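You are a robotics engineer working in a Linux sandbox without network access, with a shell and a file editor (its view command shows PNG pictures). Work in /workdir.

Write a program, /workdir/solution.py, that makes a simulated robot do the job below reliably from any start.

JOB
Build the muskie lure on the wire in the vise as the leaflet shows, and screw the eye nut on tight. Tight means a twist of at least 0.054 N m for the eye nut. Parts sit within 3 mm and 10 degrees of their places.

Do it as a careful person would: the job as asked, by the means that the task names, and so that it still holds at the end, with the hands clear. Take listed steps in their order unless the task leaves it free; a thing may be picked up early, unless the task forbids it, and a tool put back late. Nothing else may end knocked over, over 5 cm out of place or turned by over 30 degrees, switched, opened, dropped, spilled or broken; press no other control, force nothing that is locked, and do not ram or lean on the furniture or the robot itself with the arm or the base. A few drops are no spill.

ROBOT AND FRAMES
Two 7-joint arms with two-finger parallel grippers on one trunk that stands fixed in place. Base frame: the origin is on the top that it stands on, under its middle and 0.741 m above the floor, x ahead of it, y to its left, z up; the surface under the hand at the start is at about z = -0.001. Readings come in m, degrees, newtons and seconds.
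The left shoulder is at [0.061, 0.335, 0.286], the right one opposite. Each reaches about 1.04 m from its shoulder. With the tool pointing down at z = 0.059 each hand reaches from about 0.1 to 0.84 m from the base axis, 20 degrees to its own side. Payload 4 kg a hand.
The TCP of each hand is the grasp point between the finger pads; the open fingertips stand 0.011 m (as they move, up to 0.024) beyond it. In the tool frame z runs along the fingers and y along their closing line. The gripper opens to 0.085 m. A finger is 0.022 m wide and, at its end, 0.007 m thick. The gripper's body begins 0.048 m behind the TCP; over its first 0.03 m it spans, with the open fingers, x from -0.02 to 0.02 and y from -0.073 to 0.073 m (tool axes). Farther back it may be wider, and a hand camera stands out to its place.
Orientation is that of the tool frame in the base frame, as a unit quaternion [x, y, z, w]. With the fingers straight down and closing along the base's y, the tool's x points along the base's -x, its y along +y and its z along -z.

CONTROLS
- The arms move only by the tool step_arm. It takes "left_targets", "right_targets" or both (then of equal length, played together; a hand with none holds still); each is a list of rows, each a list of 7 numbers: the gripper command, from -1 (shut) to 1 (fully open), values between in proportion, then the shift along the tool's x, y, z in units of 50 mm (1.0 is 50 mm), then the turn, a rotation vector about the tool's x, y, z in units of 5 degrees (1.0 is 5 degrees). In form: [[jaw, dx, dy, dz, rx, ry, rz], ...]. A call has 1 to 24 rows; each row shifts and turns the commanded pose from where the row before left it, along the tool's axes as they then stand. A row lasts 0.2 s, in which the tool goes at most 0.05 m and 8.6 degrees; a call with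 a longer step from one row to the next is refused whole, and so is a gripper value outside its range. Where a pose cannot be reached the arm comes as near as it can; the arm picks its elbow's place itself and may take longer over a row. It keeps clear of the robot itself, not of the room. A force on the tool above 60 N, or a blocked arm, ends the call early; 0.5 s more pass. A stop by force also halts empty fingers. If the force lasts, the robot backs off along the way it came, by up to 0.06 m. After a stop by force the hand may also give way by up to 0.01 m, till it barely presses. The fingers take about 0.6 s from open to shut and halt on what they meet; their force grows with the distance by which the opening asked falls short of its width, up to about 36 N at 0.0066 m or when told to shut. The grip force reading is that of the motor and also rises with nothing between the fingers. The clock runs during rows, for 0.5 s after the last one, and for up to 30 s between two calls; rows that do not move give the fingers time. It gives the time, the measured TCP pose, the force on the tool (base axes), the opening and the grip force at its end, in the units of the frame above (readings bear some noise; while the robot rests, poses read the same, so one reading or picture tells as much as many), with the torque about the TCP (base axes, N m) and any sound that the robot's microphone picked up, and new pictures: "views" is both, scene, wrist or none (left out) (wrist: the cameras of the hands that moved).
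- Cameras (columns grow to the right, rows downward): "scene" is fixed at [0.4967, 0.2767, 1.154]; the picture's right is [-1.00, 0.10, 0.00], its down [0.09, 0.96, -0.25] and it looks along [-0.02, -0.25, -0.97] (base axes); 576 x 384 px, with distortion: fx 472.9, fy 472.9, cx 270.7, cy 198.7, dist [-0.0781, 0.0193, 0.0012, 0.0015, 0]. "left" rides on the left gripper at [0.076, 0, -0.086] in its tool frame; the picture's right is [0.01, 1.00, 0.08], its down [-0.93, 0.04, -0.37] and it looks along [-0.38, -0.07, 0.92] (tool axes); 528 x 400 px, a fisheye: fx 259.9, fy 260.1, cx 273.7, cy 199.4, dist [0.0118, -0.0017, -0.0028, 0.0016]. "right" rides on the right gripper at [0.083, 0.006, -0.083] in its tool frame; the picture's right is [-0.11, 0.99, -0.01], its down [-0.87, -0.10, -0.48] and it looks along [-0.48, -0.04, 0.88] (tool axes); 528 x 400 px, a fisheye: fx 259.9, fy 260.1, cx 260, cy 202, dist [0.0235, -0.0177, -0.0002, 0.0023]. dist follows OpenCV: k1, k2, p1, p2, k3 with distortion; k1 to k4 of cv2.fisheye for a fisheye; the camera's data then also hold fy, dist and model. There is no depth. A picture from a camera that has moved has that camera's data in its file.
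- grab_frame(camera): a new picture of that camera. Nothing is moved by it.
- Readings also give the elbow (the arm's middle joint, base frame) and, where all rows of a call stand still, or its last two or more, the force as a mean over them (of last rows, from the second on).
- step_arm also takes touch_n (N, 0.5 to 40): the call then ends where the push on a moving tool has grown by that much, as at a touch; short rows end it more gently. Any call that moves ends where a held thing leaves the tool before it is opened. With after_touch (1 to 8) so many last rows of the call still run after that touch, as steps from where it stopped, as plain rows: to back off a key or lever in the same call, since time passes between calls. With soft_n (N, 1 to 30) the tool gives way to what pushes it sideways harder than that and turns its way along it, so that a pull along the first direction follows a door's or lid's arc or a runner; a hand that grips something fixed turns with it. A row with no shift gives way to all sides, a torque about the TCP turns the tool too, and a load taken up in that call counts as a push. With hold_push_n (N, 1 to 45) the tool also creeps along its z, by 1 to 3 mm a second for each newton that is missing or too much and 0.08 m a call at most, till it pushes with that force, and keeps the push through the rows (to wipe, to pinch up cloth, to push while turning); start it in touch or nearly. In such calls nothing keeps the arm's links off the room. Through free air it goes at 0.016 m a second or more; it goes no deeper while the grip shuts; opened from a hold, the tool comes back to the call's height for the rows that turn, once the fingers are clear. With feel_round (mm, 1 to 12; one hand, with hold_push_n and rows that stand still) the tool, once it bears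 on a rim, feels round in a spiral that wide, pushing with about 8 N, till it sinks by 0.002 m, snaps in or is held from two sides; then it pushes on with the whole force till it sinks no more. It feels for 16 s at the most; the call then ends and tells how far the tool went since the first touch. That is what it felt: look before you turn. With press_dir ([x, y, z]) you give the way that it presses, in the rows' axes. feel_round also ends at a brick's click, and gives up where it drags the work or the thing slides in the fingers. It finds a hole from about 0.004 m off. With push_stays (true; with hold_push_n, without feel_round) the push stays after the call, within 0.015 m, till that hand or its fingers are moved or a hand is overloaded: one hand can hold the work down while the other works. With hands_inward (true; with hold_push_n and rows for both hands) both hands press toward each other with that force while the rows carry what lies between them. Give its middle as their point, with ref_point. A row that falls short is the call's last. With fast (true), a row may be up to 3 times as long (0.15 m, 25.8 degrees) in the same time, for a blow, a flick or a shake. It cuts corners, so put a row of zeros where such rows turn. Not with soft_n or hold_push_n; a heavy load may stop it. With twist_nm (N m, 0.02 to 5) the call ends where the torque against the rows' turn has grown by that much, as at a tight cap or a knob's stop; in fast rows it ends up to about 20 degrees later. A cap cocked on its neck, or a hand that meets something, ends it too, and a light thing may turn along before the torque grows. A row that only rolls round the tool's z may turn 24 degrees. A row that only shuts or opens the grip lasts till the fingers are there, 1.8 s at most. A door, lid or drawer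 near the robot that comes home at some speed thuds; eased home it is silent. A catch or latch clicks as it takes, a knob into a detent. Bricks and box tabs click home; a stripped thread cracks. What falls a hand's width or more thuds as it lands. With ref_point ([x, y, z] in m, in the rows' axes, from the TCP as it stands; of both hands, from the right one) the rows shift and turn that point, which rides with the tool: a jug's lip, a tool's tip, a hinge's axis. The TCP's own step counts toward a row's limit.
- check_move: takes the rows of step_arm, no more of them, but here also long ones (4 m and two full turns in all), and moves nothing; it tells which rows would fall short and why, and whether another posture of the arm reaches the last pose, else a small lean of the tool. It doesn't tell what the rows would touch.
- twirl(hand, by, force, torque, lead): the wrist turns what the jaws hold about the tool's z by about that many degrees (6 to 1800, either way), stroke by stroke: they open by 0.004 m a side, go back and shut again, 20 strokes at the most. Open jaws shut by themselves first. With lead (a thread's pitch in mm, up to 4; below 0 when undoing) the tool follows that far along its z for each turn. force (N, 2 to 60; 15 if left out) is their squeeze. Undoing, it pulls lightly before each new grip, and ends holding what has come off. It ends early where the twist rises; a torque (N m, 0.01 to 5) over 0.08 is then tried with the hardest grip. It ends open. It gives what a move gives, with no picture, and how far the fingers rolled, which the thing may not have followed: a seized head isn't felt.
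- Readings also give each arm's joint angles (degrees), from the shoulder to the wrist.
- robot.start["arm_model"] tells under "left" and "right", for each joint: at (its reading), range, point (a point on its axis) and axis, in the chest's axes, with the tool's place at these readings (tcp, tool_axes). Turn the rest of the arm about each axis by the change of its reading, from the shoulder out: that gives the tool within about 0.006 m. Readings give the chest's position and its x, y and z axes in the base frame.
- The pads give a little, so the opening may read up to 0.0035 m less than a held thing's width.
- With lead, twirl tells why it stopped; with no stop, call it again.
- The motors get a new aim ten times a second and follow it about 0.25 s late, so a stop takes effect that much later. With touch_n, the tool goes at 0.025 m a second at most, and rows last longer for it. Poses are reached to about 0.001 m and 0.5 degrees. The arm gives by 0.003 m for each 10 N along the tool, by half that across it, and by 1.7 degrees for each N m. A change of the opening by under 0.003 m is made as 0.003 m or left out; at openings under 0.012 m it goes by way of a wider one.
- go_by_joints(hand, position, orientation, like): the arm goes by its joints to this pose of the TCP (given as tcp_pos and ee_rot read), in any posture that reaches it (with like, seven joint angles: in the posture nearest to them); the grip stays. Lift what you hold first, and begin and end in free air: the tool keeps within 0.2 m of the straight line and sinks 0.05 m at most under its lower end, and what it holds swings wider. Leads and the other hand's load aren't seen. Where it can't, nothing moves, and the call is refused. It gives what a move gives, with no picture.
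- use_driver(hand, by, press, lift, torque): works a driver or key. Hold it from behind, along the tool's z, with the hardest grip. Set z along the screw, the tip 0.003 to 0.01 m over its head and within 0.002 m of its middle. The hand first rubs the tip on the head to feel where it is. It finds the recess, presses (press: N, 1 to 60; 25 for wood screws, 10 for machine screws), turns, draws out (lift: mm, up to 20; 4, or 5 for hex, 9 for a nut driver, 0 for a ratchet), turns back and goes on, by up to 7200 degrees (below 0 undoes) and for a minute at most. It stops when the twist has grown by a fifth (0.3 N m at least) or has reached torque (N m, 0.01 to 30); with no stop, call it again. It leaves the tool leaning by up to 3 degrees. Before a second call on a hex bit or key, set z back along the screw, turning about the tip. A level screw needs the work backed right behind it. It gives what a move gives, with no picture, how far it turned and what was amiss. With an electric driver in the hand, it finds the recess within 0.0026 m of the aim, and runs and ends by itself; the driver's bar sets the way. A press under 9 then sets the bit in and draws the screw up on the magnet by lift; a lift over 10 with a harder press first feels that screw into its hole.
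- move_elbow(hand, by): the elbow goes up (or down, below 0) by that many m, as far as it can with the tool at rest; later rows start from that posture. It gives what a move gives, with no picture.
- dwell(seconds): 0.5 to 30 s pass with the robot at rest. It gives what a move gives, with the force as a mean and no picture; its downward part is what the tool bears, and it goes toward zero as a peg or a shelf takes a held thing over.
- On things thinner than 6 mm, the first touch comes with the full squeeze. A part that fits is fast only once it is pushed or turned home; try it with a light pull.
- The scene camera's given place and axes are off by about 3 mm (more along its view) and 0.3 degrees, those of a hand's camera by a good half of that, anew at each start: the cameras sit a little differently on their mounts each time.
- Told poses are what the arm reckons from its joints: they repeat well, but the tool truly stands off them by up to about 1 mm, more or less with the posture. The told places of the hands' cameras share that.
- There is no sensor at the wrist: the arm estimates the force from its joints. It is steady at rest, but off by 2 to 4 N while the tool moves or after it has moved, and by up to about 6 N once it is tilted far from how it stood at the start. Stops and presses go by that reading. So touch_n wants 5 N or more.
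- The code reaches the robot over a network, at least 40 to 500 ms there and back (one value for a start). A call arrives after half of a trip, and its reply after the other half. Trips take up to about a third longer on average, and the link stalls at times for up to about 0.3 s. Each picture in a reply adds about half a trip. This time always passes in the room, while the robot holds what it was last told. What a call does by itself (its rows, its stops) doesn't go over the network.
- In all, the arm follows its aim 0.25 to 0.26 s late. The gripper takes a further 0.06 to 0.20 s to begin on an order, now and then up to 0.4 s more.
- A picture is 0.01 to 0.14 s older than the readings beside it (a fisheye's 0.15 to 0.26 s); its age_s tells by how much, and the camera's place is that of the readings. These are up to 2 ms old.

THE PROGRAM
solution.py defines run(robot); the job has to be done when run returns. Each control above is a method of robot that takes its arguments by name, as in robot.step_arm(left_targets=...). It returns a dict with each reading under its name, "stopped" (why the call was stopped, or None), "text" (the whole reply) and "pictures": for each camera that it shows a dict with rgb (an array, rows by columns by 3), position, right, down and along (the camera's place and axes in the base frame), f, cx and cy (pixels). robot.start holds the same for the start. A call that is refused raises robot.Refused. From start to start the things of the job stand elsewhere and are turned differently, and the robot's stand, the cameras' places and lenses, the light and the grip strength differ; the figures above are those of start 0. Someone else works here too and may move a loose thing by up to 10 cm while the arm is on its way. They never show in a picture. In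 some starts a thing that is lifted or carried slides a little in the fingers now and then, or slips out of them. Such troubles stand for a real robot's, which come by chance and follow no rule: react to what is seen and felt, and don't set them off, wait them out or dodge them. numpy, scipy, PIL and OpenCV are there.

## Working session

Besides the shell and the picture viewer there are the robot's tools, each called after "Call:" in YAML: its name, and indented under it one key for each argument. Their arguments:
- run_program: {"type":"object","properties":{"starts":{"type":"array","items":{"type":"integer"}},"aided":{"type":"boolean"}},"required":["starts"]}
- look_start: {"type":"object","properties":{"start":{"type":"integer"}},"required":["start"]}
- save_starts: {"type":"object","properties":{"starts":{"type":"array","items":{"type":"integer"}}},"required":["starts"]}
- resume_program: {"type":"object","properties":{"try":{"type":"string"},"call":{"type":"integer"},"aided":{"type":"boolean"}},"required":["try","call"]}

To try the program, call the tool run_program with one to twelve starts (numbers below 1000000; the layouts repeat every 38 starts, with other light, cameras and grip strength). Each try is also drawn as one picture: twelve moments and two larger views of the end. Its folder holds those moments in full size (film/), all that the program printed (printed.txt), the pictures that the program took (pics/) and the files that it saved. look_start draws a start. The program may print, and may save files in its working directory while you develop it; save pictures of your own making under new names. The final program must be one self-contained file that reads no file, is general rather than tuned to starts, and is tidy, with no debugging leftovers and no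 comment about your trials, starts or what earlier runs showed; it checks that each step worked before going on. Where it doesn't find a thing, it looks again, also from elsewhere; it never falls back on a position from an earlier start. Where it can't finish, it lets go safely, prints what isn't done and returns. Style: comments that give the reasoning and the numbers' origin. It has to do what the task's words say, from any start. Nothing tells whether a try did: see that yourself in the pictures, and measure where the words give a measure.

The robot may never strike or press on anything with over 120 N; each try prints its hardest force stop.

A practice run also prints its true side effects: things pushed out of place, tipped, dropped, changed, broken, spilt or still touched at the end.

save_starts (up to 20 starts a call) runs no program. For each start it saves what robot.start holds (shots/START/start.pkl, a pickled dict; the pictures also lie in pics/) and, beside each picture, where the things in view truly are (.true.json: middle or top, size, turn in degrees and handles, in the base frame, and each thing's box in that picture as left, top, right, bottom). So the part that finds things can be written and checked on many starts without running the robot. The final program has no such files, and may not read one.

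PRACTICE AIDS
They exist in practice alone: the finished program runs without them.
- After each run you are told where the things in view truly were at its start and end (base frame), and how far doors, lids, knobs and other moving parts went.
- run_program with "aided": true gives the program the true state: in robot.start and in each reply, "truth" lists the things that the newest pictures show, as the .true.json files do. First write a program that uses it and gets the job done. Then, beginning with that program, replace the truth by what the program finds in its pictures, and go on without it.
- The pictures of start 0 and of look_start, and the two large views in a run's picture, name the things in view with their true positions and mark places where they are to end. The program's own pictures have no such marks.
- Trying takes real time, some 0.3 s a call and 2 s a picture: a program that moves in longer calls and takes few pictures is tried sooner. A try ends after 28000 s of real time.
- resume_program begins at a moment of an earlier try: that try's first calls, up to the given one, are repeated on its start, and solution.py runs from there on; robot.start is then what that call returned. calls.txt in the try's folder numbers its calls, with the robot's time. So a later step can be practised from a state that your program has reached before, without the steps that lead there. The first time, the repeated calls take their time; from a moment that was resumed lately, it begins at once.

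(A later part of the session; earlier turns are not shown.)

```bash
cd /workdir && cat src/1_geometry.py src/2_things.py
```

```text
"""Build the muskie lure on the wire in the vise and screw the eye nut on tight."""
import copy
import itertools
from collections import Counter
from dataclasses import dataclass
from functools import cached_property
from typing import NamedTuple

import cv2
import numpy as np
from numpy.linalg import inv, norm
from scipy.spatial.transform import Rotation

MM = 0.001
UP = np.array([0.0, 0.0, 1.0])


class Trouble(Exception):
    """A step did not work; the message says what was seen or felt."""


# ---------------------------------------------------------------- geometry
# Poses are 4 x 4 matrices, lengths are metres and angles degrees.

def frame(place=(0, 0, 0), axes=np.eye(3)):
    pose = np.eye(4)
    pose[:3, :3], pose[:3, 3] = axes, place
    return pose


def shift(x=0.0, y=0.0, z=0.0):
    return frame((x, y, z))


def turn(axis, degrees):
    """A turn about "x", "y" or "z"; an array of angles gives a stack of poses."""
    i, j = {"x": (1, 2), "y": (2, 0), "z": (0, 1)}[axis]
    cos, sin = np.cos(np.radians(degrees)), np.sin(np.radians(degrees))
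    pose = np.zeros(np.shape(degrees) + (4, 4)) + np.eye(4)
    pose[..., i, i], pose[..., j, j], pose[..., j, i], pose[..., i, j] = cos, cos, sin, -sin
    return pose


def scaled(pose, size):
    return pose @ np.diag([size, size, size, 1])


def apply(pose, points):
    return np.asarray(points) @ pose[:3, :3].T + pose[:3, 3]


def unit(vectors):
    return vectors / (norm(vectors, axis=-1, keepdims=True) + 1e-12)


def turn_between(first, second):
    """Rotation vector in degrees from one pose to another, in the first one's axes."""
    return Rotation.from_matrix(first[:3, :3].T @ second[:3, :3]).as_rotvec(degrees=True)


def are_close(first, second, metres, degrees):
    return norm((first - second)[:3, 3]) < metres and norm(turn_between(first, second)) < degrees


def bearing(vector):
    return np.degrees(np.arctan2(vector[1], vector[0]))


def lean_of(pose):
    return np.degrees(np.arccos(np.clip(pose[2, 2], -1, 1)))


def pointing(heading, tilt):
    """Tool axes with a level closing line: the camera is on the side of `heading`, and
    the fingers swing from straight down towards that side by `tilt`."""
    return turn("z", heading) @ turn("x", 180) @ turn("y", tilt)


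def box(x, y, z):
    """The matrix that maps the cube [-1, 1]^3 onto a box. Each span is in millimetres,
    either (from, to) or a half width."""
    spans = MM * np.array([(-s, s) if np.isscalar(s) else s for s in (x, y, z)], float)
    return frame(spans.mean(axis=1), np.diag(np.ptp(spans, axis=1) / 2))


def beam(start, end, half_width):
    """A box of square section from one point to another."""
    along = np.subtract(end, start)
    across = unit(np.cross(along, (0.01, 0, 1)))
    axes = [half_width * across, half_width * np.cross(unit(along), across), along / 2]
    return frame(np.add(start, end) / 2, np.transpose(axes))


def post(radius, heights):
    """Four boxes that make an eight-sided post."""
    return turn("z", [0, 45, 90, 135]) @ box(radius, radius * np.tan(np.pi / 8), heights)


def grown(boxes, margin):
    boxes = np.array(boxes)
    boxes[..., :3, :3] *= 1 + margin / norm(boxes[..., :3, :3], axis=-2, keepdims=True)
    return boxes


def corners(one_box):
    return apply(one_box, list(itertools.product((-1, 1), repeat=3)))


def heights_of(boxes):
    """The lowest and the highest level of each box."""
    half = abs(boxes[:, 2, :3]).sum(axis=1)
    return boxes[:, 2, 3] - half, boxes[:, 2, 3] + half


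def gap(first, second):
    """Least clearance between two sets of boxes by the separating axis test: never more
    than the true distance, and negative where they overlap."""
    edges_a, edges_b = first[:, :3, :3].swapaxes(1, 2), second[:, :3, :3].swapaxes(1, 2)
    apart = first[:, None, :3, 3] - second[None, :, :3, 3]
    # A ball round each first box rules most pairs out cheaply; gaps over 5 cm never matter.
    outside = abs(np.einsum("abk,bjk->abj", apart, unit(edges_b))) - norm(edges_b, axis=-1)
    rough = norm(np.maximum(outside, 0), axis=-1) - norm(edges_a, axis=(1, 2))[:, None]
    i, j = np.nonzero(rough < 0.05)
    a, b = edges_a[i], edges_b[j]
    crossed = np.cross(unit(a)[:, :, None], unit(b)[:, None]).reshape(-1, 9, 3) + 1e-7
    axes = unit(np.concatenate([a, b, crossed], axis=1))
    reach = abs(axes @ np.concatenate([a, b], axis=1).swapaxes(1, 2)).sum(axis=-1)
    return (abs(axes @ apart[i, j, :, None])[..., 0] - reach).max(axis=-1).min(initial=0.05)


def hidden(points, eye, boxes):
    """Whether a box lies on the line from the eye to each point."""
    behind = False
    for to_cube in inv(boxes):
        start = apply(to_cube, eye)
        way = apply(to_cube, points) - start + 1e-9
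        enter, leave = (-np.sign(way) - start) / way, (np.sign(way) - start) / way
        behind = behind | (enter.max(axis=-1, initial=0) < leave.min(axis=-1, initial=1))
    return behind


# ---------------------------------------------------------------- the robot's shape
# The chain of robot.start["arm_model"] in closed form: the joints turn alternately about
# z and y, and the two arms mirror each other.
SIDE = {"left": 1, "right": -1}
JOINT_SIGNS = {"left": np.array([-1, 1, 1, 1, 1, 1, 1]), "right": np.array([1, 1, -1, 1, -1, 1, -1])}
JOINT_LOW = np.array([-175, -126, -175, 2, -175, -117, -175])
JOINT_HIGH = np.array([175, 126, 175, 145, 175, 117, 175])
SHOULDER = {hand: np.array([0.06, 0.33 * side, 0.2859]) for hand, side in SIDE.items()}
UPPER_ARM, FOREARM, WRIST_TO_TCP = 0.42076, 0.31436, 0.3096
SHOULDER_OFFSET, ELBOW_OFFSET = 0.01175, 0.01275


def forward(hand, joints):
    """The tool's pose and the places of the elbow and the wrist."""
    q, side = joints * JOINT_SIGNS[hand], SIDE[hand]
    about_z, about_y = turn("z", q + [0, 0, 0, 0, 0, 0, 180]), turn("y", q)
    elbow = (frame(SHOULDER[hand]) @ about_z[0] @ about_y[1]
             @ shift(0, side * SHOULDER_OFFSET, UPPER_ARM) @ about_z[2])
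    wrist = elbow @ about_y[3] @ shift(0, -side * ELBOW_OFFSET, FOREARM)
    tool = wrist @ about_z[4] @ about_y[5] @ about_z[6] @ shift(z=WRIST_TO_TCP)
    return tool, elbow[:3, 3], wrist[:3, 3]


def postures(hand, tool, swivels=(0, 15, -15, 35, -35, 60, -60)):
    """Joint angles that reach a pose, one row for each swivel of the upper arm away from
    the wrist's bearing and each bend of the wrist; rows out of reach hold NaN."""
    side = SIDE[hand]
    wrist = apply(tool, (0, 0, -WRIST_TO_TCP)) - SHOULDER[hand]
    q1 = bearing(wrist) + np.repeat(swivels, 2)
    bend = np.tile((1, -1), len(swivels))
    v = wrist @ turn("z", q1)[:, :3, :3] - (0, side * SHOULDER_OFFSET, 0)
    square = (v ** 2).sum(axis=1) + UPPER_ARM ** 2 - FOREARM ** 2 - ELBOW_OFFSET ** 2
    with np.errstate(invalid="ignore"):
        q2 = np.degrees(np.arctan2(v[:, 0], v[:, 2])
                        - np.arccos(square / (2 * UPPER_ARM * np.hypot(v[:, 0], v[:, 2]))))
        u = np.einsum("ni,nij->nj", v, turn("y", q2)[:, :3, :3]) - (0, 0, UPPER_ARM)
        q4 = np.degrees(np.arccos(u[:, 2] / FOREARM))
    q3 = np.degrees(np.arctan2(u[:, 1], u[:, 0])
                    + np.arctan2(side * ELBOW_OFFSET, FOREARM * np.sin(np.radians(q4))))
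    m = (turn("z", q1) @ turn("y", q2) @ turn("z", q3) @ turn("y", q4)).swapaxes(1, 2) @ tool
    q5 = np.degrees(np.arctan2(bend * m[:, 1, 2], bend * m[:, 0, 2]))
    q6 = bend * np.degrees(np.arccos(np.clip(m[:, 2, 2], -1, 1)))
    q7 = np.degrees(np.arctan2(bend * m[:, 2, 1], -bend * m[:, 2, 0])) - 180
    return (np.stack([q1, q2, q3, q4, q5, q6, q7], axis=1) * JOINT_SIGNS[hand] + 180) % 360 - 180


def joint_room(joints):
    """Degrees to the nearest joint limit or to a straight wrist, where rows follow badly."""
    room = np.minimum(joints - JOINT_LOW, JOINT_HIGH - joints).min(axis=-1)
    return np.nan_to_num(np.minimum(room, abs(joints[..., 5]) - 5), nan=-180)


def fingertip(opening):
    """How far the tips stand beyond the TCP: the linkage's arc from 11 mm open to 24 mm shut."""
    return 0.024 - 10 * (opening / 2 - 0.0063) ** 2


def finger_boxes(opening):
    """Two pads, then their backs, joints and knuckles, in the tool frame."""
    y, z = opening / 2 / MM, fingertip(opening) / MM
    finger = [box(11, (y, y + 7.5), (z - 37.5, z)),
              box(8, (y + 7, y + 14), (z - 40, z - 8)),
              box(20, (y + 1, y + 33), (z - 62, z - 38)),
              box(20, (6, 56 + 0.4 * y), (-78, z - 55))]
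    return np.array([mirror @ piece for piece in finger for mirror in turn("z", [0, 180])])


# Palm, neck, body, plug, camera, its bracket and the wrist module, as the hands see each other.
HAND_BOXES = np.array([box(20, 40, (-78, -48)), box(32, 40, (-100, -78)), box(38, 38, (-310, -100)),
                       box((-58, -30), 18, (-120, -81)), box((62, 104), 22, (-120, -76)),
                       box((36, 90), 20, (-137, -116)), box((0, 80), 46, (-172, -137))])
# The trunk's foot, bracket, pole and head, which the cameras show between the arms.
TRUNK_BOXES = np.array([*post(52, (0, 100)), box((-120, 72), 40, (100, 125)),
                        beam((0, 0, 0.11), (-0.2, 0, 0.99), 0.025), box((-280, -50), 130, (620, 950))])
COLUMN_BOXES = np.array([shift(*place[:2]) @ piece for place in SHOULDER.values()
                         for piece in (box(50, 50, (0, 350)), box(62, 62, (-10, 8)))])


def hand_boxes(opening):
    """The hand in the tool frame; all but the fingers' ends keeps a little extra room."""
    fingers = finger_boxes(opening)
    return np.vstack([fingers[:4], grown(fingers[4:], 1.5 * MM), grown(HAND_BOXES, 3 * MM)])


def link_boxes(hand, elbow, wrist):
    """Upper arm and forearm: tubes of 46 mm radius and a little play."""
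    upper, fore = unit(elbow - SHOULDER[hand]), unit(wrist - elbow)
    return np.array([beam(SHOULDER[hand] + 0.12 * upper, elbow + 0.05 * upper, 0.052),
                     beam(elbow - 0.03 * fore, wrist + 0.045 * fore, 0.052)])


# ---------------------------------------------------------------- the things' shapes
# Millimetres at nominal size, read off rectified close-ups. A shape is a list of groups of
# like colour; a group is a list of convex pieces, and a piece is a cloud of points.

def lathe(*profile):
    """Points of a body turned about z, from (radius, height) pairs."""
    around = np.radians(np.arange(0, 360, 15))
    return MM * np.array([(r * np.cos(a), r * np.sin(a), z) for r, z in profile for a in around])


SEAT_HEIGHT, WIRE_HEIGHT, WIRE_RADIUS = 43, 211, 1.5
VISE_FOOT, VISE_TABS = box(35, 30, (0, 10)), box(57, 12, (0, 4))
VISE_BOXES = np.array([VISE_FOOT, VISE_TABS, box(52, 4.5, (0, 7)),      # with the tabs' bolts
                       box(14, 12, (0, 31)), box(7, 33, (0, 26)),       # jaws and clamp screw
                       box(9, 7, (0, SEAT_HEIGHT))])                    # the wire's eye and stop
WIRE_BOX = box(WIRE_RADIUS, WIRE_RADIUS, (0, WIRE_HEIGHT))
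VISE_SHAPE = [[corners(VISE_FOOT), corners(VISE_TABS)], [lathe((6.5, SEAT_HEIGHT - 2), (6.5, SEAT_HEIGHT))]]
BOARD_BOX = box(84.5, 74.5, (0, 14))
# One peg is tall; a board's outline does not tell its ends apart, so both may be.
PEG_BOXES = np.array([shift(MM * x, MM * y) @ box(1.5, 1.5, (0, 43 if x * y < 0 else 22))
                      for x in (-45, 45) for y in (-40, 40)])
LEAFLET_BOX = turn("x", 60) @ box(207, (0, 300), 1)   # origin: middle of its lower edge
LEAFLET_STAND = box(190, (75, 195), (0, 130))
BOARD_SHAPE, LEAFLET_SHAPE = [[corners(BOARD_BOX)]], [[corners(LEAFLET_BOX)]]


@dataclass(eq=False)
class Kind:
    """A kind of part. Its origin is the lower mouth of its bore, and z runs up the wire."""
    name: str
    shape: list
    tint: tuple         # log(red / green) and log(blue / green), less those of the table's wood
    width: float        # between the pads
    pinches: list       # (x, z) at which the pads take it; all but the first are for tight corners
    rests: list         # ways in which it can lie, as turns about y from upright
    best_tilt: float    # of the tool, with the part upright
    across: tuple = (1, 1, 0)   # how much of a closing line along its x, y and z outlasts the squeeze
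    reversible: bool = False    # whether both its ends are alike

    @cached_property
    def points(self):
        return np.vstack(self.shape[0])

    @cached_property
    def height(self):
        return self.points[:, 2].max()

    @cached_property
    def length(self):
        return np.ptp(self.points, axis=0).max()

    @cached_property
    def hull(self):
        return box(*np.transpose([self.points.min(axis=0), self.points.max(axis=0)]) / MM)

    @cached_property
    def is_flat(self):
        return self.across[0] < 1


@dataclass(eq=False)
class Part:
    kind: Kind
    pose: np.ndarray
    size: float

    def moved_by(self, move):
        return Part(self.kind, move @ self.pose, self.size)

    def spun(self, degrees):
        return Part(self.kind, self.pose @ turn("z", degrees), self.size)

    def pinch(self, number=0):
        x, z = self.kind.pinches[number]
        return apply(self.model, (MM * x, 0, MM * z))

    @property
    def model(self):
        return scaled(self.pose, self.size)

    @property
    def middle(self):
        return apply(self.model, self.kind.height / 2 * UP)

    @property
    def points(self):
        return apply(self.model, self.kind.points)

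    @property
    def bottom(self):
        return self.points[:, 2].min()

    @property
    def hull(self):
        return self.model @ self.kind.hull

    @property
    def width(self):
        return MM * self.kind.width * self.size

    @property
    def is_propped(self):
        """Whether it leans on something."""
        return min(abs(lean_of(self.pose) - lean) for lean in self.kind.rests) > 4


def bead(radius, height):
    return [[lathe(*((radius * (1 - 0.24 * t * t), height * (1 + t) / 2) for t in np.linspace(-1, 1, 5)))]]


def propeller(reach, breadth):
    """A hub and two flat oval blades, pitched against each other."""
    oval = lathe((1, -0.4), (1, 0.4)) * ((reach - 4) / 2, breadth / 2, 1)
    blade = shift(MM * (reach + 4) / 2, 0, 6 * MM) @ turn("x", 25)
    return [[lathe((6, 0), (6, 12)), apply(blade, oval), apply(turn("z", 180) @ blade, oval)]]


EYE = shift(z=20.5 * MM) @ turn("y", 90)
NUT_SHAPE = [[lathe((7, 0), (7, 11)), apply(EYE, lathe((11, -2), (11, 2)))],
             [apply(EYE, lathe((4.8, -0.1), (4.8, 0.1)))]]   # the second group is its hole
NUT_MOUTH = 2.4   # how far it sinks onto the tip before its thread begins
BRASS = (0.03, -0.35)
# At 25 degrees of tilt the wire passes between the palm and the camera, so a part can be led
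# down it, and the camera looks into the bore. The tall body shows its foot only to an upright
# tool. The nut lies flat, and the quarter turn is shared between taking it and setting it on.
GREEN_BEAD = Kind("green bead", bead(8.4, 14), (-0.6, -0.05), 16.8, [(0, 7), (0, 11)], [0, 90], 25, reversible=True)
BRASS_BEAD = Kind("brass bead", bead(7.3, 11), BRASS, 14.6, [(0, 5.5), (0, 9)], [0, 90], 25, reversible=True)
COPPER_PROPELLER = Kind("copper propeller", propeller(26, 14), (0.3, -0.2), 12,
                        [(0, 6), (15, 6), (-15, 6)], [0], 25, across=(0.4, 1, 0), reversible=True)
STEEL_PROPELLER = Kind("steel propeller", propeller(38, 18), (-0.13, 0.1), 12,
                       [(0, 6), (21, 6), (-21, 6)], [0], 25, across=(0.4, 1, 0), reversible=True)
BODY = Kind("spotted body", [[lathe((6, 0), (9.5, 15), (12.8, 35), (14.7, 55), (15, 70))]],
            (0, -0.8), 30, [(0, 62), (0, 40)], [0, 83], 0)
HEAD = Kind("red head", [[lathe((15, 0), (14.8, 7), (13, 16), (10, 24), (6, 30))]],
            (0.85, 0), 30, [(0, 6), (0, 13)], [0, 104], 15)
NUT = Kind("eye nut", NUT_SHAPE, BRASS, 22, [(0, 20.5), (0, 6)], [103], -65, across=(0, 1, 0.9))
PROPELLERS = COPPER_PROPELLER, STEEL_PROPELLER
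# The leaflet's steps 2 to 9, from the bottom up.
LURE = [GREEN_BEAD, COPPER_PROPELLER, BRASS_BEAD, BODY, BRASS_BEAD, HEAD, STEEL_PROPELLER, NUT]
```

```bash
cd /workdir && cat src/3_vision.py src/4_bench.py
```

```text
# ---------------------------------------------------------------- pictures and outlines

def sample(image, pixels):
    """Interpolated values at pixel positions of any shape; zero outside the image."""
    flat = pixels.reshape(-1, pixels.shape[-2], 2).astype(np.float32)
    return cv2.remap(image, flat, None, cv2.INTER_LINEAR).reshape(pixels.shape[:-1] + image.shape[2:])


class View:
    """A hand camera's picture, with the pose and the opening of that hand."""

    def __init__(self, picture, tool, opening, mount_error):
        self.rgb = cv2.GaussianBlur(picture["rgb"].astype(np.float32), (0, 0), 0.7)
        self.tool, self.opening = tool, opening
        self.told = frame(picture["position"], np.transpose([picture[k] for k in ("right", "down", "along")]))
        self.correct(mount_error)
        self.focal = np.array([picture["f"], picture["fy"]])
        self.centre = np.array([picture["cx"], picture["cy"]]) - 0.5   # told from the first pixel's corner
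        self.distortion = np.append(picture["dist"][::-1], 1)

    def correct(self, mount_error):
        """Put the camera where it truly sits; `mount_error` is a small move in the tool frame."""
        camera = self.tool @ mount_error @ inv(self.tool) @ self.told
        self.eye, self.axes = camera[:3, 3], camera[:3, :3].T

    def local(self, points):
        return (points - self.eye) @ self.axes.T

    def project(self, points):
        """Pixels by OpenCV's fisheye model; what lies far off the axis ends outside the picture."""
        local = self.local(points)
        off_axis = np.minimum(np.arctan2(norm(local[..., :2], axis=-1), local[..., 2]), 1.4)
        radius = off_axis * np.polyval(self.distortion, off_axis ** 2)
        return unit(local[..., :2]) * radius[..., None] * self.focal + self.centre

    def cover(self, clouds):
        """Mask of the pixels behind convex clouds of points."""
        mask = np.zeros(self.rgb.shape[:2], np.uint8)
        for cloud in clouds:
            cv2.fillConvexPoly(mask, cv2.convexHull(self.project(cloud).round().astype(np.int32)), 1)
        return mask

    @cached_property
    def clear(self):
        """1 where the room shows: inside the lens's circle and not behind the fingers."""
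        rows, columns = np.indices(self.rgb.shape[:2])
        in_lens = np.hypot(columns - self.centre[0], rows - self.centre[1]) < self.focal[0]
        fingers = self.cover(corners(piece) for piece in self.tool @ finger_boxes(self.opening))
        shown = (in_lens & (fingers == 0)).astype(np.float32)
        return cv2.erode(shown, np.ones((5, 5)), borderType=cv2.BORDER_CONSTANT, borderValue=0)

    @cached_property
    def tints(self):
        """log(red / green), log(blue / green) and log(green). Differences of these between
        neighbouring places depend neither on the exposure nor on the colour cast."""
        return np.log(self.rgb + 6) @ np.float32([(1, 0, 0), (-1, -1, 1), (0, 1, 0)])

    def without(self, part):
        """This view with a part masked out."""
        masked = copy.copy(self)
        behind = self.cover(apply(part.model, piece) for piece in part.kind.shape[0])
        masked.clear = self.clear * (1 - cv2.dilate(behind, np.ones((5, 5))))
        return masked

    def sees(self, points):
        return sample(self.clear, self.project(points)) > 0.99

    def outline(self, shape, pose):
        """Visible points along the silhouette of each group of a shape, about 1.5 px apart,
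        with their pixels and outward normals in the picture."""
        found = [np.empty((0, 6))]
        for group in shape:
            pieces = [apply(pose, piece) for piece in group]
            if min(self.local(piece)[:, 2].min() for piece in pieces) < 0.02:
                continue
            rims = [piece[cv2.convexHull(self.flat(piece), returnPoints=False)[:, 0]] for piece in pieces]
            for rim in rims:
                sides = np.roll(rim, -1, axis=0) - rim
                ends = np.cumsum(norm(self.flat(rim + sides) - self.flat(rim), axis=1))
                count = int(np.clip(ends[-1] / 1.5, 6, 150))
                at = np.interp((np.arange(count) + 0.5) / count * ends[-1],
                               np.append(0, ends), np.arange(len(rim) + 1))
                side = at.astype(int)
                points = rim[side] + (at - side)[:, None] * sides[side]
                shown = self.sees(points)
                for other in rims:
                    if other is not rim:
                        shown &= ~self.within(points, other)
                found.append(np.hstack([points, unit(sides[side])])[shown])
        points, ahead = np.hsplit(np.vstack(found), 2)
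        pixels = self.project(points)
        tangents = unit(self.project(points + 0.1 * MM * ahead) - pixels)
        return points, pixels, tangents[:, ::-1] * (1, -1)

    def flat(self, points):
        """Pixels of a pinhole camera, in which convex things stay convex."""
        local = self.local(points)
        return (local[:, :2] / local[:, 2:] * self.focal).astype(np.float32)

    def within(self, points, rim):
        rim = self.flat(rim)
        sides, offsets = np.roll(rim, -1, axis=0) - rim, self.flat(points)[:, None] - rim
        return (sides[:, 0] * offsets[..., 1] > sides[:, 1] * offsets[..., 0]).all(axis=1)

    def nearest_edges(self, pixels, normals, reach):
        """For each outline point: how many pixels outward the likeliest edge lies, and
        how distinct it is (0 to 1)."""
        steps = np.arange(-reach - 1.5, reach + 1.6, 0.5)
        line = pixels[:, None] + steps[:, None] * normals[:, None]
        beside = normals[:, None, ::-1] * (1, -1)
        colours = sum(sample(self.rgb, line + k * beside) for k in (-1, 0, 1)) / 3
        colours /= colours.mean(axis=1, keepdims=True) + DARK
        change = norm(colours[:, 4:] - colours[:, :-4], axis=-1)
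        before, here, after = change[:, :-2], change[:, 1:-1], change[:, 2:]
        offsets = steps[3:-3] + 0.25 * (after - before) / np.maximum(2 * here - before - after, 1e-6)
        distinct = (here >= np.maximum(before, after)) * here ** 2 / (here ** 2 + FAINT ** 2)
        best = np.argmax(distinct * np.exp(-(steps[3:-3] / reach) ** 2), axis=1)
        return offsets[np.arange(len(best)), best], distinct[np.arange(len(best)), best]


DARK = 15       # grey levels added before ratios are taken, so that grain in the dark stays small
FAINT = 0.15    # relative change of colour over 2 px that wood grain and soft shadows stay under
FITS = 0.35     # share of an outline that has to find edges; one that lies right has twice that


def fit_outlines(sights_at, spread, reaches=(4, 3, 2, 2)):
    """Find the values for which the outlines of `sights_at(values)`, a list of (view, shape,
    pose), lie on edges. `spread` tells how far each value may be from 0, `reaches` how many
    pixels each round searches. Also gives the share of the outlines that found an edge."""
    change, share, unknowns = np.zeros(len(spread)), 0.0, np.eye(len(spread))
    for reach in reaches:
        nudged = [sights_at((change + unknown / 100) * spread) for unknown in unknowns]
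        rows = []
        for i, (view, shape, pose) in enumerate(sights_at(change * spread)):
            points, pixels, normals = view.outline(shape, pose)
            if len(points):
                own = apply(inv(pose), points)
                moves = view.project(np.array([apply(sights[i][2], own) for sights in nudged])) - pixels
                rows.append(np.column_stack([*(100 * (moves * normals).sum(axis=-1)),
                                             *view.nearest_edges(pixels, normals, reach)]))
        if not rows:
            return change * spread, 0.0
        rows = np.vstack(rows)
        slopes, offsets, distinct = rows[:, :-2], rows[:, -2], rows[:, -1]
        step = np.zeros(len(spread))
        for tolerance in (reach, reach / 2, reach / 3, reach / 3):   # edges of other things drop out
            weights = distinct / (1 + ((offsets - slopes @ step) / tolerance) ** 2) ** 2
            weights /= 4   # neighbouring points share their errors, so four count as one
            step = np.linalg.solve(slopes.T * weights @ slopes + unknowns,
                                   slopes.T @ (weights * offsets) - change)
        change += step
        share = np.mean(distinct * np.exp(-(offsets - slopes @ step) ** 2 / 2))
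    return change * spread, share


def moved(pose, by):
    """A pose shifted by by[:3] mm and turned on the spot by by[3:6] degrees, in base axes."""
    axes = Rotation.from_rotvec(by[3:6], degrees=True).as_matrix() @ pose[:3, :3]
    return frame(pose[:3, 3] + MM * np.asarray(by[:3]), axes)


def fit_pose(views, shape, pose, size, spread, reaches=(4, 3, 2, 2)):
    """Fit one thing; `spread` holds the six values of `moved` and per cent of size."""
    def sights_at(by):
        return [(view, shape, scaled(moved(pose, by), size * (1 + by[6] / 100))) for view in views]

    by, share = fit_outlines(sights_at, spread, reaches)
    return moved(pose, by), size * (1 + by[6] / 100), share


def sweep(views, mix, marks, middle, half_span, cell, yaws):
    """Slide an outline over the table at each yaw and score how much a mix of the log colours
    rises into it. `marks` are rows of (x, y, z, inward x, inward y). Each picture is projected
    onto the marks' heights, so only what really lies at those heights agrees between views.
    Gives the grid of places, the best score at each and its yaw."""
    marks = np.array(marks, float)
    inner, pad = int(half_span / cell), int(norm(marks[:, :2], axis=1).max() / cell) + 1
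    line = cell * np.arange(-inner - pad, inner + pad + 1)
    grid = np.stack(np.meshgrid(line, line, [0], indexing="ij"), axis=-1)[:, :, 0] + middle
    slopes = {}
    for height in set(marks[:, 2]):
        total, count = 0, 1
        for view in views:
            shade = cv2.GaussianBlur(np.log(view.rgb + DARK) @ np.float32(mix), (0, 0), cell / 0.005)
            plan = cv2.GaussianBlur(sample(shade, view.project(grid + height * UP)), (0, 0), 1)
            shown = cv2.erode(view.sees(grid + height * UP).astype(np.float32), np.ones((5, 5)))
            slope = np.array(np.gradient(plan))
            total, count = total + shown * slope / (norm(slope, axis=0) + FAINT / 2), count + shown
        slopes[height] = total / count
    scores = np.zeros((len(yaws), 2 * inner + 1, 2 * inner + 1), np.float32)
    for score, yaw in zip(scores, yaws):
        axes = turn("z", yaw)[:2, :2]
        for mark in marks:
            i, j = pad + (axes @ mark[:2] / cell).round().astype(int)
            window = slopes[mark[2]][:, i:i + len(score), j:j + len(score)]
            inward = np.float32(axes @ mark[3:] / len(marks))
            score += inward[0] * window[0] + inward[1] * window[1]
    return grid[pad:-pad, pad:-pad], scores.max(axis=0), np.asarray(yaws)[scores.argmax(axis=0)]


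def best_of(places, scores, yaws, allowed=True):
    at = np.unravel_index(np.argmax(scores * allowed), scores.shape)
    return frame(places[at]) @ turn("z", yaws[at]), scores[at]


def rectangle_marks(slab):
    """Marks for sweep along the rim of a box's top."""
    x, y, z = corners(slab).max(axis=0)
    return [mark for t in np.linspace(-0.85, 0.85, 8) for s in (-1, 1)
            for mark in ((s * x, t * y, z, -s, 0), (t * x, s * y, z, 0, -s))]


# ---------------------------------------------------------------- finding the fixed things

# Edges of an open pad that stand out against the room, in tool millimetres: the far side, the
# tip and its near corner. They are the pad's 22 x 7 mm, less its rounding.
PAD_EDGES = np.array([[(-10.5, 42.6, -24), (-10.5, 42.6, 5)], [(-6, 42.6, 11), (7, 42.6, 11)],
                      [(10.5, 44, 8.5), (10.5, 47.5, 8.5)], [(10.5, 49.6, 8), (10.5, 49.6, 3)]])


def mount_shift(views):
    """How far a camera sits from its told place, from where it sees its own open fingers."""
    view = views[0]
    points, normals = [], []
    for side, edge in itertools.product((1, -1), PAD_EDGES):
        points.append(np.linspace(*(MM * edge * (1, side, 1)), 8))
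        pixels = view.project(apply(view.tool, points[-1]))
        normals += [side * unit(pixels[-1] - pixels[0])[::-1] * (1, -1)] * 8
    points, normals = np.vstack(points), np.array(normals)
    still = np.median([each.rgb for each in views], axis=0)   # the room blurs away, the fingers stay
    axes = np.diag([1, 1, 2]) @ view.axes @ view.tool[:3, :3]   # the error is larger along the view
    best = np.zeros(3)
    for step, count, width in ((0.7, 10, 1.5), (0.25, 6, 1), (0.07, 5, 1)):
        tries = best + MM * step * (np.indices([2 * count + 1] * 3).reshape(3, -1).T - count) @ axes
        pixels = view.project(apply(view.tool, points - tries[:, None]))
        contrast = sample(still, pixels + width * normals) - sample(still, pixels - width * normals)
        best = tries[np.sqrt(norm(contrast, axis=-1)).mean(axis=1).argmax()]
    return frame(best)


class Bench:
    """Where the vise, the peg boards, the leaflet and the wall stand, from views from above."""

    def __init__(self, views):
        self.is_sure = min(self.find_vise(views), self.find_boards(views), self.find_leaflet(views)) > FITS
        self.find_wall(views)

    def find_vise(self, views):
        """Its grey-blue foot has much less red than the wood, as have the arms' own feet."""
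        marks = [(sx * x, sy * y, z, sx * nx, sy * ny) for sx in (-1, 1) for sy in (-1, 1)
                 for x, y, z, nx, ny in [(0.007, 0.03, 0.006, 0, -1), (0.018, 0.03, 0.006, 0, -1),
                                         (0.029, 0.03, 0.006, 0, -1), (0.035, 0.022, 0.006, -1, 0),
                                         (0.047, 0.012, 0.006, 0, -1), (0.057, 0.005, 0.006, -1, 0)]]
        places, scores, yaws = sweep(views, (-2, 0, 1), marks, (0.5, 0, -0.005), 0.55, 0.004, range(0, 180, 6))
        feet = np.array([(0, 0, 0), *SHOULDER.values()])
        off_robot = norm((places[:, :, None] - feet)[..., :2], axis=-1).min(axis=-1) > 0.1
        rough, _ = best_of(places, scores, yaws, off_robot)
        self.vise, _, share = fit_pose(views, VISE_SHAPE, rough, 1.0, (4, 4, 5, 0, 0, 4, 5))
        return share

    def find_boards(self, views):
        """They are paler and yellower than the table and lie on either side of the vise."""
        places, scores, yaws = sweep(views, (0, 2.5, -1.5), rectangle_marks(BOARD_BOX),
                                     self.vise[:3, 3], 0.36, 0.005, range(0, 180, 4))
        away = places - self.vise[:3, 3]
        beside = norm(away, axis=-1) > 0.12
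        first, _ = best_of(places, scores, yaws, beside)
        second, _ = best_of(places, scores, yaws, beside & (away @ (first - self.vise)[:3, 3] < 0))
        fits = [max((fit_pose(views, BOARD_SHAPE, board @ turn("z", yaw), 1.0, (5, 5, 0, 0, 0, 4, 4), (6, 4, 2))
                     for yaw in (0, 90)), key=lambda found: found[2]) for board in (first, second)]
        self.boards, sizes, shares = zip(*fits)
        self.size = np.mean(sizes)
        return min(shares)

    def find_leaflet(self, views):
        """A white card, so bluer than all round it, that leans back from the vise."""
        found = []
        for size in (0.92, 0.96, 1.0, 1.04, 1.08):
            width, depth, height = size * corners(LEAFLET_BOX).max(axis=0)
            marks = [(t * width, k * depth, k * height, 0, 1 - 2 * k)
                     for t in np.linspace(-0.9, 0.9, 9) for k in (0, 1)]
            marks += 2 * [(s * width, k * depth, k * height, -s, 0) for s in (-1, 1) for k in (0.15, 0.5, 0.85)]
            places, scores, yaws = sweep(views, (-1, 0, 1.6), marks, self.vise[:3, 3], 0.6, 0.008, range(0, 360, 3))
            away = places - self.vise[:3, 3]
            behind = away[..., 1] * np.cos(np.radians(yaws)) > away[..., 0] * np.sin(np.radians(yaws))
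            found.append((*best_of(places, scores, yaws, behind), size))
        pose, _, size = max(found, key=lambda one: one[1])
        pose, size, share = fit_pose(views, LEAFLET_SHAPE, pose, size, (8, 8, 0, 0, 0, 2, 2), (5, 3, 2))
        self.leaflet = scaled(pose, size)
        return share

    def find_wall(self, views):
        """The table meets the darker wall behind the leaflet, roughly along the boards' line."""
        back = np.cross((self.boards[0] - self.boards[1])[:3, 3], UP)
        back = unit(back * (back @ self.leaflet[:3, 1]))
        marks = [(0, y, 0, -1, 0) for y in np.linspace(-0.7, 0.7, 60)]
        self.wall, _ = best_of(*sweep(views, (0, 1, 0), marks, self.vise[:3, 3] + 0.57 * back, 0.05, 0.008,
                                      bearing(back) + np.arange(-24, 25)))

    def refine(self, views_by_hand):
        """Fit the vise, the boards and a small turn of each camera to all views together. The turn
        is about the fingertips, where mount_shift has already put things right. Gives the turns."""
        shapes, rough = [VISE_SHAPE, BOARD_SHAPE, BOARD_SHAPE], [self.vise, *self.boards]

        def unpack(values):
            poses = [moved(pose, (x, y, values[0], 0, 0, yaw))
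                     for pose, (x, y, yaw) in zip(rough, values[2:11].reshape(3, 3))]
            turns = [moved(np.eye(4), (0, 0, 0, *by)) for by in values[11:].reshape(2, 3)]
            return poses, self.size * (1 + values[1] / 100), dict(zip(views_by_hand, turns))

        def sights_at(values):
            poses, size, turns = unpack(values)
            return [(view, shape, view.tool @ turns[hand].T @ inv(view.tool) @ scaled(pose, size))
                    for hand, views in views_by_hand.items() for view in views
                    for shape, pose in zip(shapes, poses)]

        values, _ = fit_outlines(sights_at, [4, 3] + [3, 3, 2] * 3 + [0.2] * 6, (4, 3, 2, 2, 2))
        (self.vise, *self.boards), self.size, turns = unpack(values)
        return turns

    @property
    def table(self):
        return self.vise[2, 3]

    @property
    def middle(self):
        """The middle of the work, with x across the table towards the wall."""
        return frame(self.vise[:3, 3], self.wall[:3, :3])

    @property
    def tip(self):
        return apply(scaled(self.vise, self.size), WIRE_HEIGHT * MM * UP)

    def ground(self, places, overhang=2 * MM):
        """The points on the table, a board or the vise's foot that lie under `places`."""
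        heights = np.full(np.shape(places)[:-1], self.table)
        for pose, slab in [(self.vise, VISE_TABS), (self.vise, VISE_FOOT), *((b, BOARD_BOX) for b in self.boards)]:
            slab = scaled(pose, self.size) @ slab
            over = abs(apply(inv(grown(slab, overhang)), places)[..., :2]).max(axis=-1) < 1
            heights[over] = corners(slab)[:, 2].max()
        return places * np.array([1, 1, 0]) + heights[..., None] * UP

    def is_by_step(self, points):
        return self.ground(points, 3 * MM)[:, 2].max() > self.ground(points, -3 * MM)[:, 2].min()

    def shows(self, view, points):
        """Whether points are in a picture, and behind neither the leaflet nor the robot's posts."""
        screens = np.vstack([[self.leaflet @ LEAFLET_BOX], TRUNK_BOXES[:5], COLUMN_BOXES])
        return view.sees(points) & ~hidden(points, view.eye, grown(screens, 2 * MM))

    def boxes(self):
        """All fixed obstacles, each grown by what its place may be off."""
        vise, boards = scaled(self.vise, self.size), [scaled(board, self.size) for board in self.boards]
        return np.array([shift(z=self.table) @ box(2000, 2000, (-500, 0)),
                         *(vise @ VISE_BOXES), grown(vise @ WIRE_BOX, MM),
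                         *(board @ BOARD_BOX for board in boards),
                         *(grown(board @ peg, MM) for board in boards for peg in PEG_BOXES),
                         *grown([self.leaflet @ LEAFLET_BOX, self.leaflet @ LEAFLET_STAND], 10 * MM),
                         self.wall @ box((-30, 500), 2000, 2000)])
```

```bash
cd /workdir && cat src/5_parts.py
```

```text
# ---------------------------------------------------------------- finding the parts
LIKE_ENOUGH = 0.45   # parts rate 0.5 to 0.9 by `likeness`; knots, bolts and shadows stay under this


def lattice(*lines):
    return np.stack(np.meshgrid(*lines, indexing="ij"), axis=-1)


def bore_shows(view, part, shifts):
    """From -1 to 1: whether a mouth of the bore that faces the camera is darker than its lip."""
    facing = part.pose[:3, 2] @ unit(view.eye - part.pose[:3, 3])
    mouth = apply(part.model @ shift(z=part.kind.height * (facing > 0)), lathe((4.5, 0), (0.5, 0))[::3])
    lip, hole = np.hsplit(sample(view.tints, view.project(mouth + shifts[:, None]))[..., 2], 2)
    return facing ** 4 * np.clip((lip - hole) / FAINT - 1, -1, 1).mean(axis=1)


def likeness(views, part, shifts=np.zeros((1, 3))):
    """How well a part fits the pictures at each of some small shifts, up to about 1: across its
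    outline the tint has to change towards the part's own, and there has to be an edge."""
    total, count = np.zeros(len(shifts)), 8   # a speck of a few pixels proves little
    tint = part.kind.tint
    trust = min(1.2 * norm(tint), 0.6)   # pale metal takes on the tint of what it mirrors
    for view, (group, inward) in itertools.product(views, zip(part.kind.shape, (1, -1))):
        points, _, normals = view.outline([group], part.model)
        if len(points):
            pixels = view.project(points + shifts[:, None])
            reach = inward * normals * np.clip(1.2 * MM * view.focal[0] / norm(points[0] - view.eye), 1.5, 2.5)
            across, along = (sample(view.tints, pixels - step) - sample(view.tints, pixels + step)
                             for step in (reach, reach[:, ::-1] * (1, -1)))
            towards = across[..., :2] @ unit(tint) / (norm(across[..., :2], axis=-1) + norm(tint) / 5)
            edge = across ** 2 @ (4, 4, 1) / ((across ** 2 + 4 * along ** 2) @ (4, 4, 1) + FAINT ** 2)
            total += (trust * towards + (1 - trust) * edge).sum(axis=1)
            total += 0.15 * len(points) * bore_shows(view, part, shifts)
            count += len(points)
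    return total / count


def likeliest(fits):
    return max(fits, key=lambda fit: fit[0], default=(0, None))


def fitted(views, part, spread, reaches):
    return Part(part.kind, fit_pose(views, part.kind.shape, part.pose, part.size, spread, reaches)[0], part.size)


def resting(kind, lean, size, place):
    """A part lying with its middle over a place, at all yaws that look different."""
    yaws = 1 if lean % 180 == 0 and not kind.is_flat else 180 if kind.reversible else 360
    for yaw in range(0, yaws, 15 if kind.length < 0.04 else 8):
        part = Part(kind, turn("z", yaw) @ turn("y", lean) @ shift(z=-size * kind.height / 2), size)
        yield part.moved_by(frame(place - part.bottom * UP))


def polish(views, bench, part):
    """Likeness and part after fitting the outline. By a step, a part may lean on its edge."""
    level = fitted(views, part, (1.5, 1.5, 0, 0, 0, 6, 2), (3, 2, 2))
    fits = [(likeness(views, level)[0], level)]
    if bench.is_by_step(part.points):
        for reaches in (4, 3), (3, 2):
            part = fitted(views, part, (2, 2, 2, 12, 12, 6, 1), reaches)
            part = part.moved_by(shift(z=(bench.ground(part.points, -MM) - part.points)[:, 2].max()))
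        part = fitted(views, part, (1.5, 1.5, 0, 0, 0, 3, 1), (2, 2))
        fits.append((likeness(views, part)[0] - 0.02, part))   # more freedom always fits a little better
    return likeliest(fits)


def match(views, bench, kind, place):
    """Likeness and part for the best fit near a place, in the four nearest views that show it."""
    line = np.arange(-1, 1.01, 0.1) * max(0.015, kind.length / 3)
    place, fits = bench.ground(place), []
    shifts = bench.ground(place + lattice(line, line, [0]).reshape(-1, 3)) - place
    views = sorted((view for view in views if bench.shows(view, place[None])[0]),
                   key=lambda view: norm(view.eye - place))[:4]
    for lean in kind.rests:
        rough = []
        for part in resting(kind, lean, bench.size, place):
            scores = likeness(views, part, shifts)
            rough.append((scores.max(), part.moved_by(frame(shifts[scores.argmax()]))))
        fits.append(polish(views, bench, likeliest(rough)[1]))
    return likeliest(fits)


class Map:
    """The views laid flat on the table, in cells of 2 mm, out to `margin` beyond the boards."""

    def __init__(self, views, bench, margin):
        self.layers = []
        cells = lattice(*(np.arange(-half - margin, half + margin, 0.002) for half in (0.2, 0.38)), [0])
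        self.places = bench.ground(apply(bench.middle, cells[:, :, 0]))
        lifted = self.places + 6 * MM * UP   # about the middle of the small parts
        for view in views:
            weight = np.float32(bench.shows(view, lifted) / norm(lifted - view.eye, axis=-1) ** 5)
            if weight.any():
                pixels = np.float32(view.project(lifted))
                tints = sample(view.tints, pixels)[..., :2]
                self.layers.append((view, pixels, tints - np.median(tints[weight > 0], axis=0), weight))

    def suspects(self, kind, known, count=5):
        """Small patches that have more of a part's tint than what is round them."""
        total, weights = 0, 1.0
        for view, pixels, tints, weight in self.layers:
            taken = cv2.dilate(view.cover(part.points for part in known), np.ones((5, 5)))
            weight = weight * (1 - sample(taken, pixels))
            total, weights = total + weight * (tints @ np.float32(kind.tint)), weights + weight
        disc = cv2.getStructuringElement(cv2.MORPH_ELLIPSE, (21, 21) if kind.width > 20 else (13, 13))
        excess = cv2.morphologyEx(cv2.GaussianBlur(total / weights, (0, 0), 0.7), cv2.MORPH_TOPHAT, disc)
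        excess = cv2.GaussianBlur(excess, (0, 0), kind.length / 0.008)
        peaks = excess == cv2.dilate(excess, np.ones((9, 9)))
        return self.places[peaks][np.argsort(-excess[peaks])[:count]]


def search(views, bench, kinds, known, margin):
    """Look for one part of each of `kinds`, away from the `known` ones. Plain ones go first, and
    their places are then ruled out for those that could be taken for them."""
    table, found = Map(views, bench, margin), []
    for kind in sorted(kinds, key=[BODY, HEAD, GREEN_BEAD, COPPER_PROPELLER, NUT, BRASS_BEAD, STEEL_PROPELLER].index):
        fits = [match(views, bench, kind, place) for place in table.suspects(kind, known + found)]
        hulls = [inv(grown(other.hull, 2 * MM)) for other in known + found]
        score, part = likeliest(fit for fit in fits if all(abs(apply(hull, fit[1].middle)).max() > 1 for hull in hulls))
        if score > LIKE_ENOUGH:
            found.append(part)
    return found


def fit_in_hand(views, held):
    """The share of its outline that fits, and a held part as it now sits in the tool frame. The
    pads leave it free only to slide between them and to swing about the closing line."""
    pivot = frame(held.pinch())

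    def fit(start, reaches):
        def part_at(by):
            return held.moved_by(moved(pivot, start + by) @ inv(pivot))

        by, share = fit_outlines(lambda by: [(view, held.kind.shape, view.tool @ part_at(by).model) for view in views],
                                 (1.2, 0.4, 1.2, 2, 4, 2), reaches)
        return share, part_at(by)

    fits = [fit(np.zeros(6), (6, 4, 3, 2))]
    if fits[0][0] < 1.5 * FITS:   # it has slid farther than one fit reaches
        for x, z, swing in itertools.product((-4, 0, 4), (-4, 0, 4), (-20, 0, 20)):
            share, part = fit(np.array([x, 0, z, 0, swing, 0]), (9, 6, 4, 3, 2))
            fits.append((share - 0.1 - abs(swing) / 400, part))
    return likeliest(fits)


def fit_lure(views, bench, stack):
    """The share of their outlines that fits, and how far the vise and the parts on its wire are
    seen from where they were thought to be."""
    sights = []
    for view in views:
        for part in sorted(stack, key=lambda part: norm(part.middle - view.eye)):
            sights.append((view, part.kind.shape, part.model))
            view = view.without(part)
        sights.append((view, VISE_SHAPE, scaled(bench.vise, bench.size)))
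    by, share = fit_outlines(lambda by: [(view, shape, frame(MM * by) @ model) for view, shape, model in sights],
                             (1.2, 1.2, 1.5), (6, 4, 3, 2))
    return share, MM * by


def fit_on_wire(views, part, others):
    """How plainly a part shows in its place on the wire, and the part at the yaw that it has there."""
    for other in others:
        views = [view.without(other) if other.pose[2, 3] > part.pose[2, 3] else view for view in views]
    shifts = MM * lattice((-1, 0, 1), (-1, 0, 1), (-2, 0, 2)).reshape(-1, 3)
    part = max((part.spun(yaw) for yaw in range(0, 180 if part.kind.is_flat else 1, 5)),
               key=lambda spun: likeness(views, spun, shifts).max())
    pose, _, share = fit_pose(views, part.kind.shape, part.pose, part.size, (1, 1, 1, 0, 0, 4, 0), (5, 3, 2))
    score = (share + likeness(views, Part(part.kind, pose, part.size))[0]) / 2
    return score, part.spun(turn_between(part.pose, pose)[2])
```

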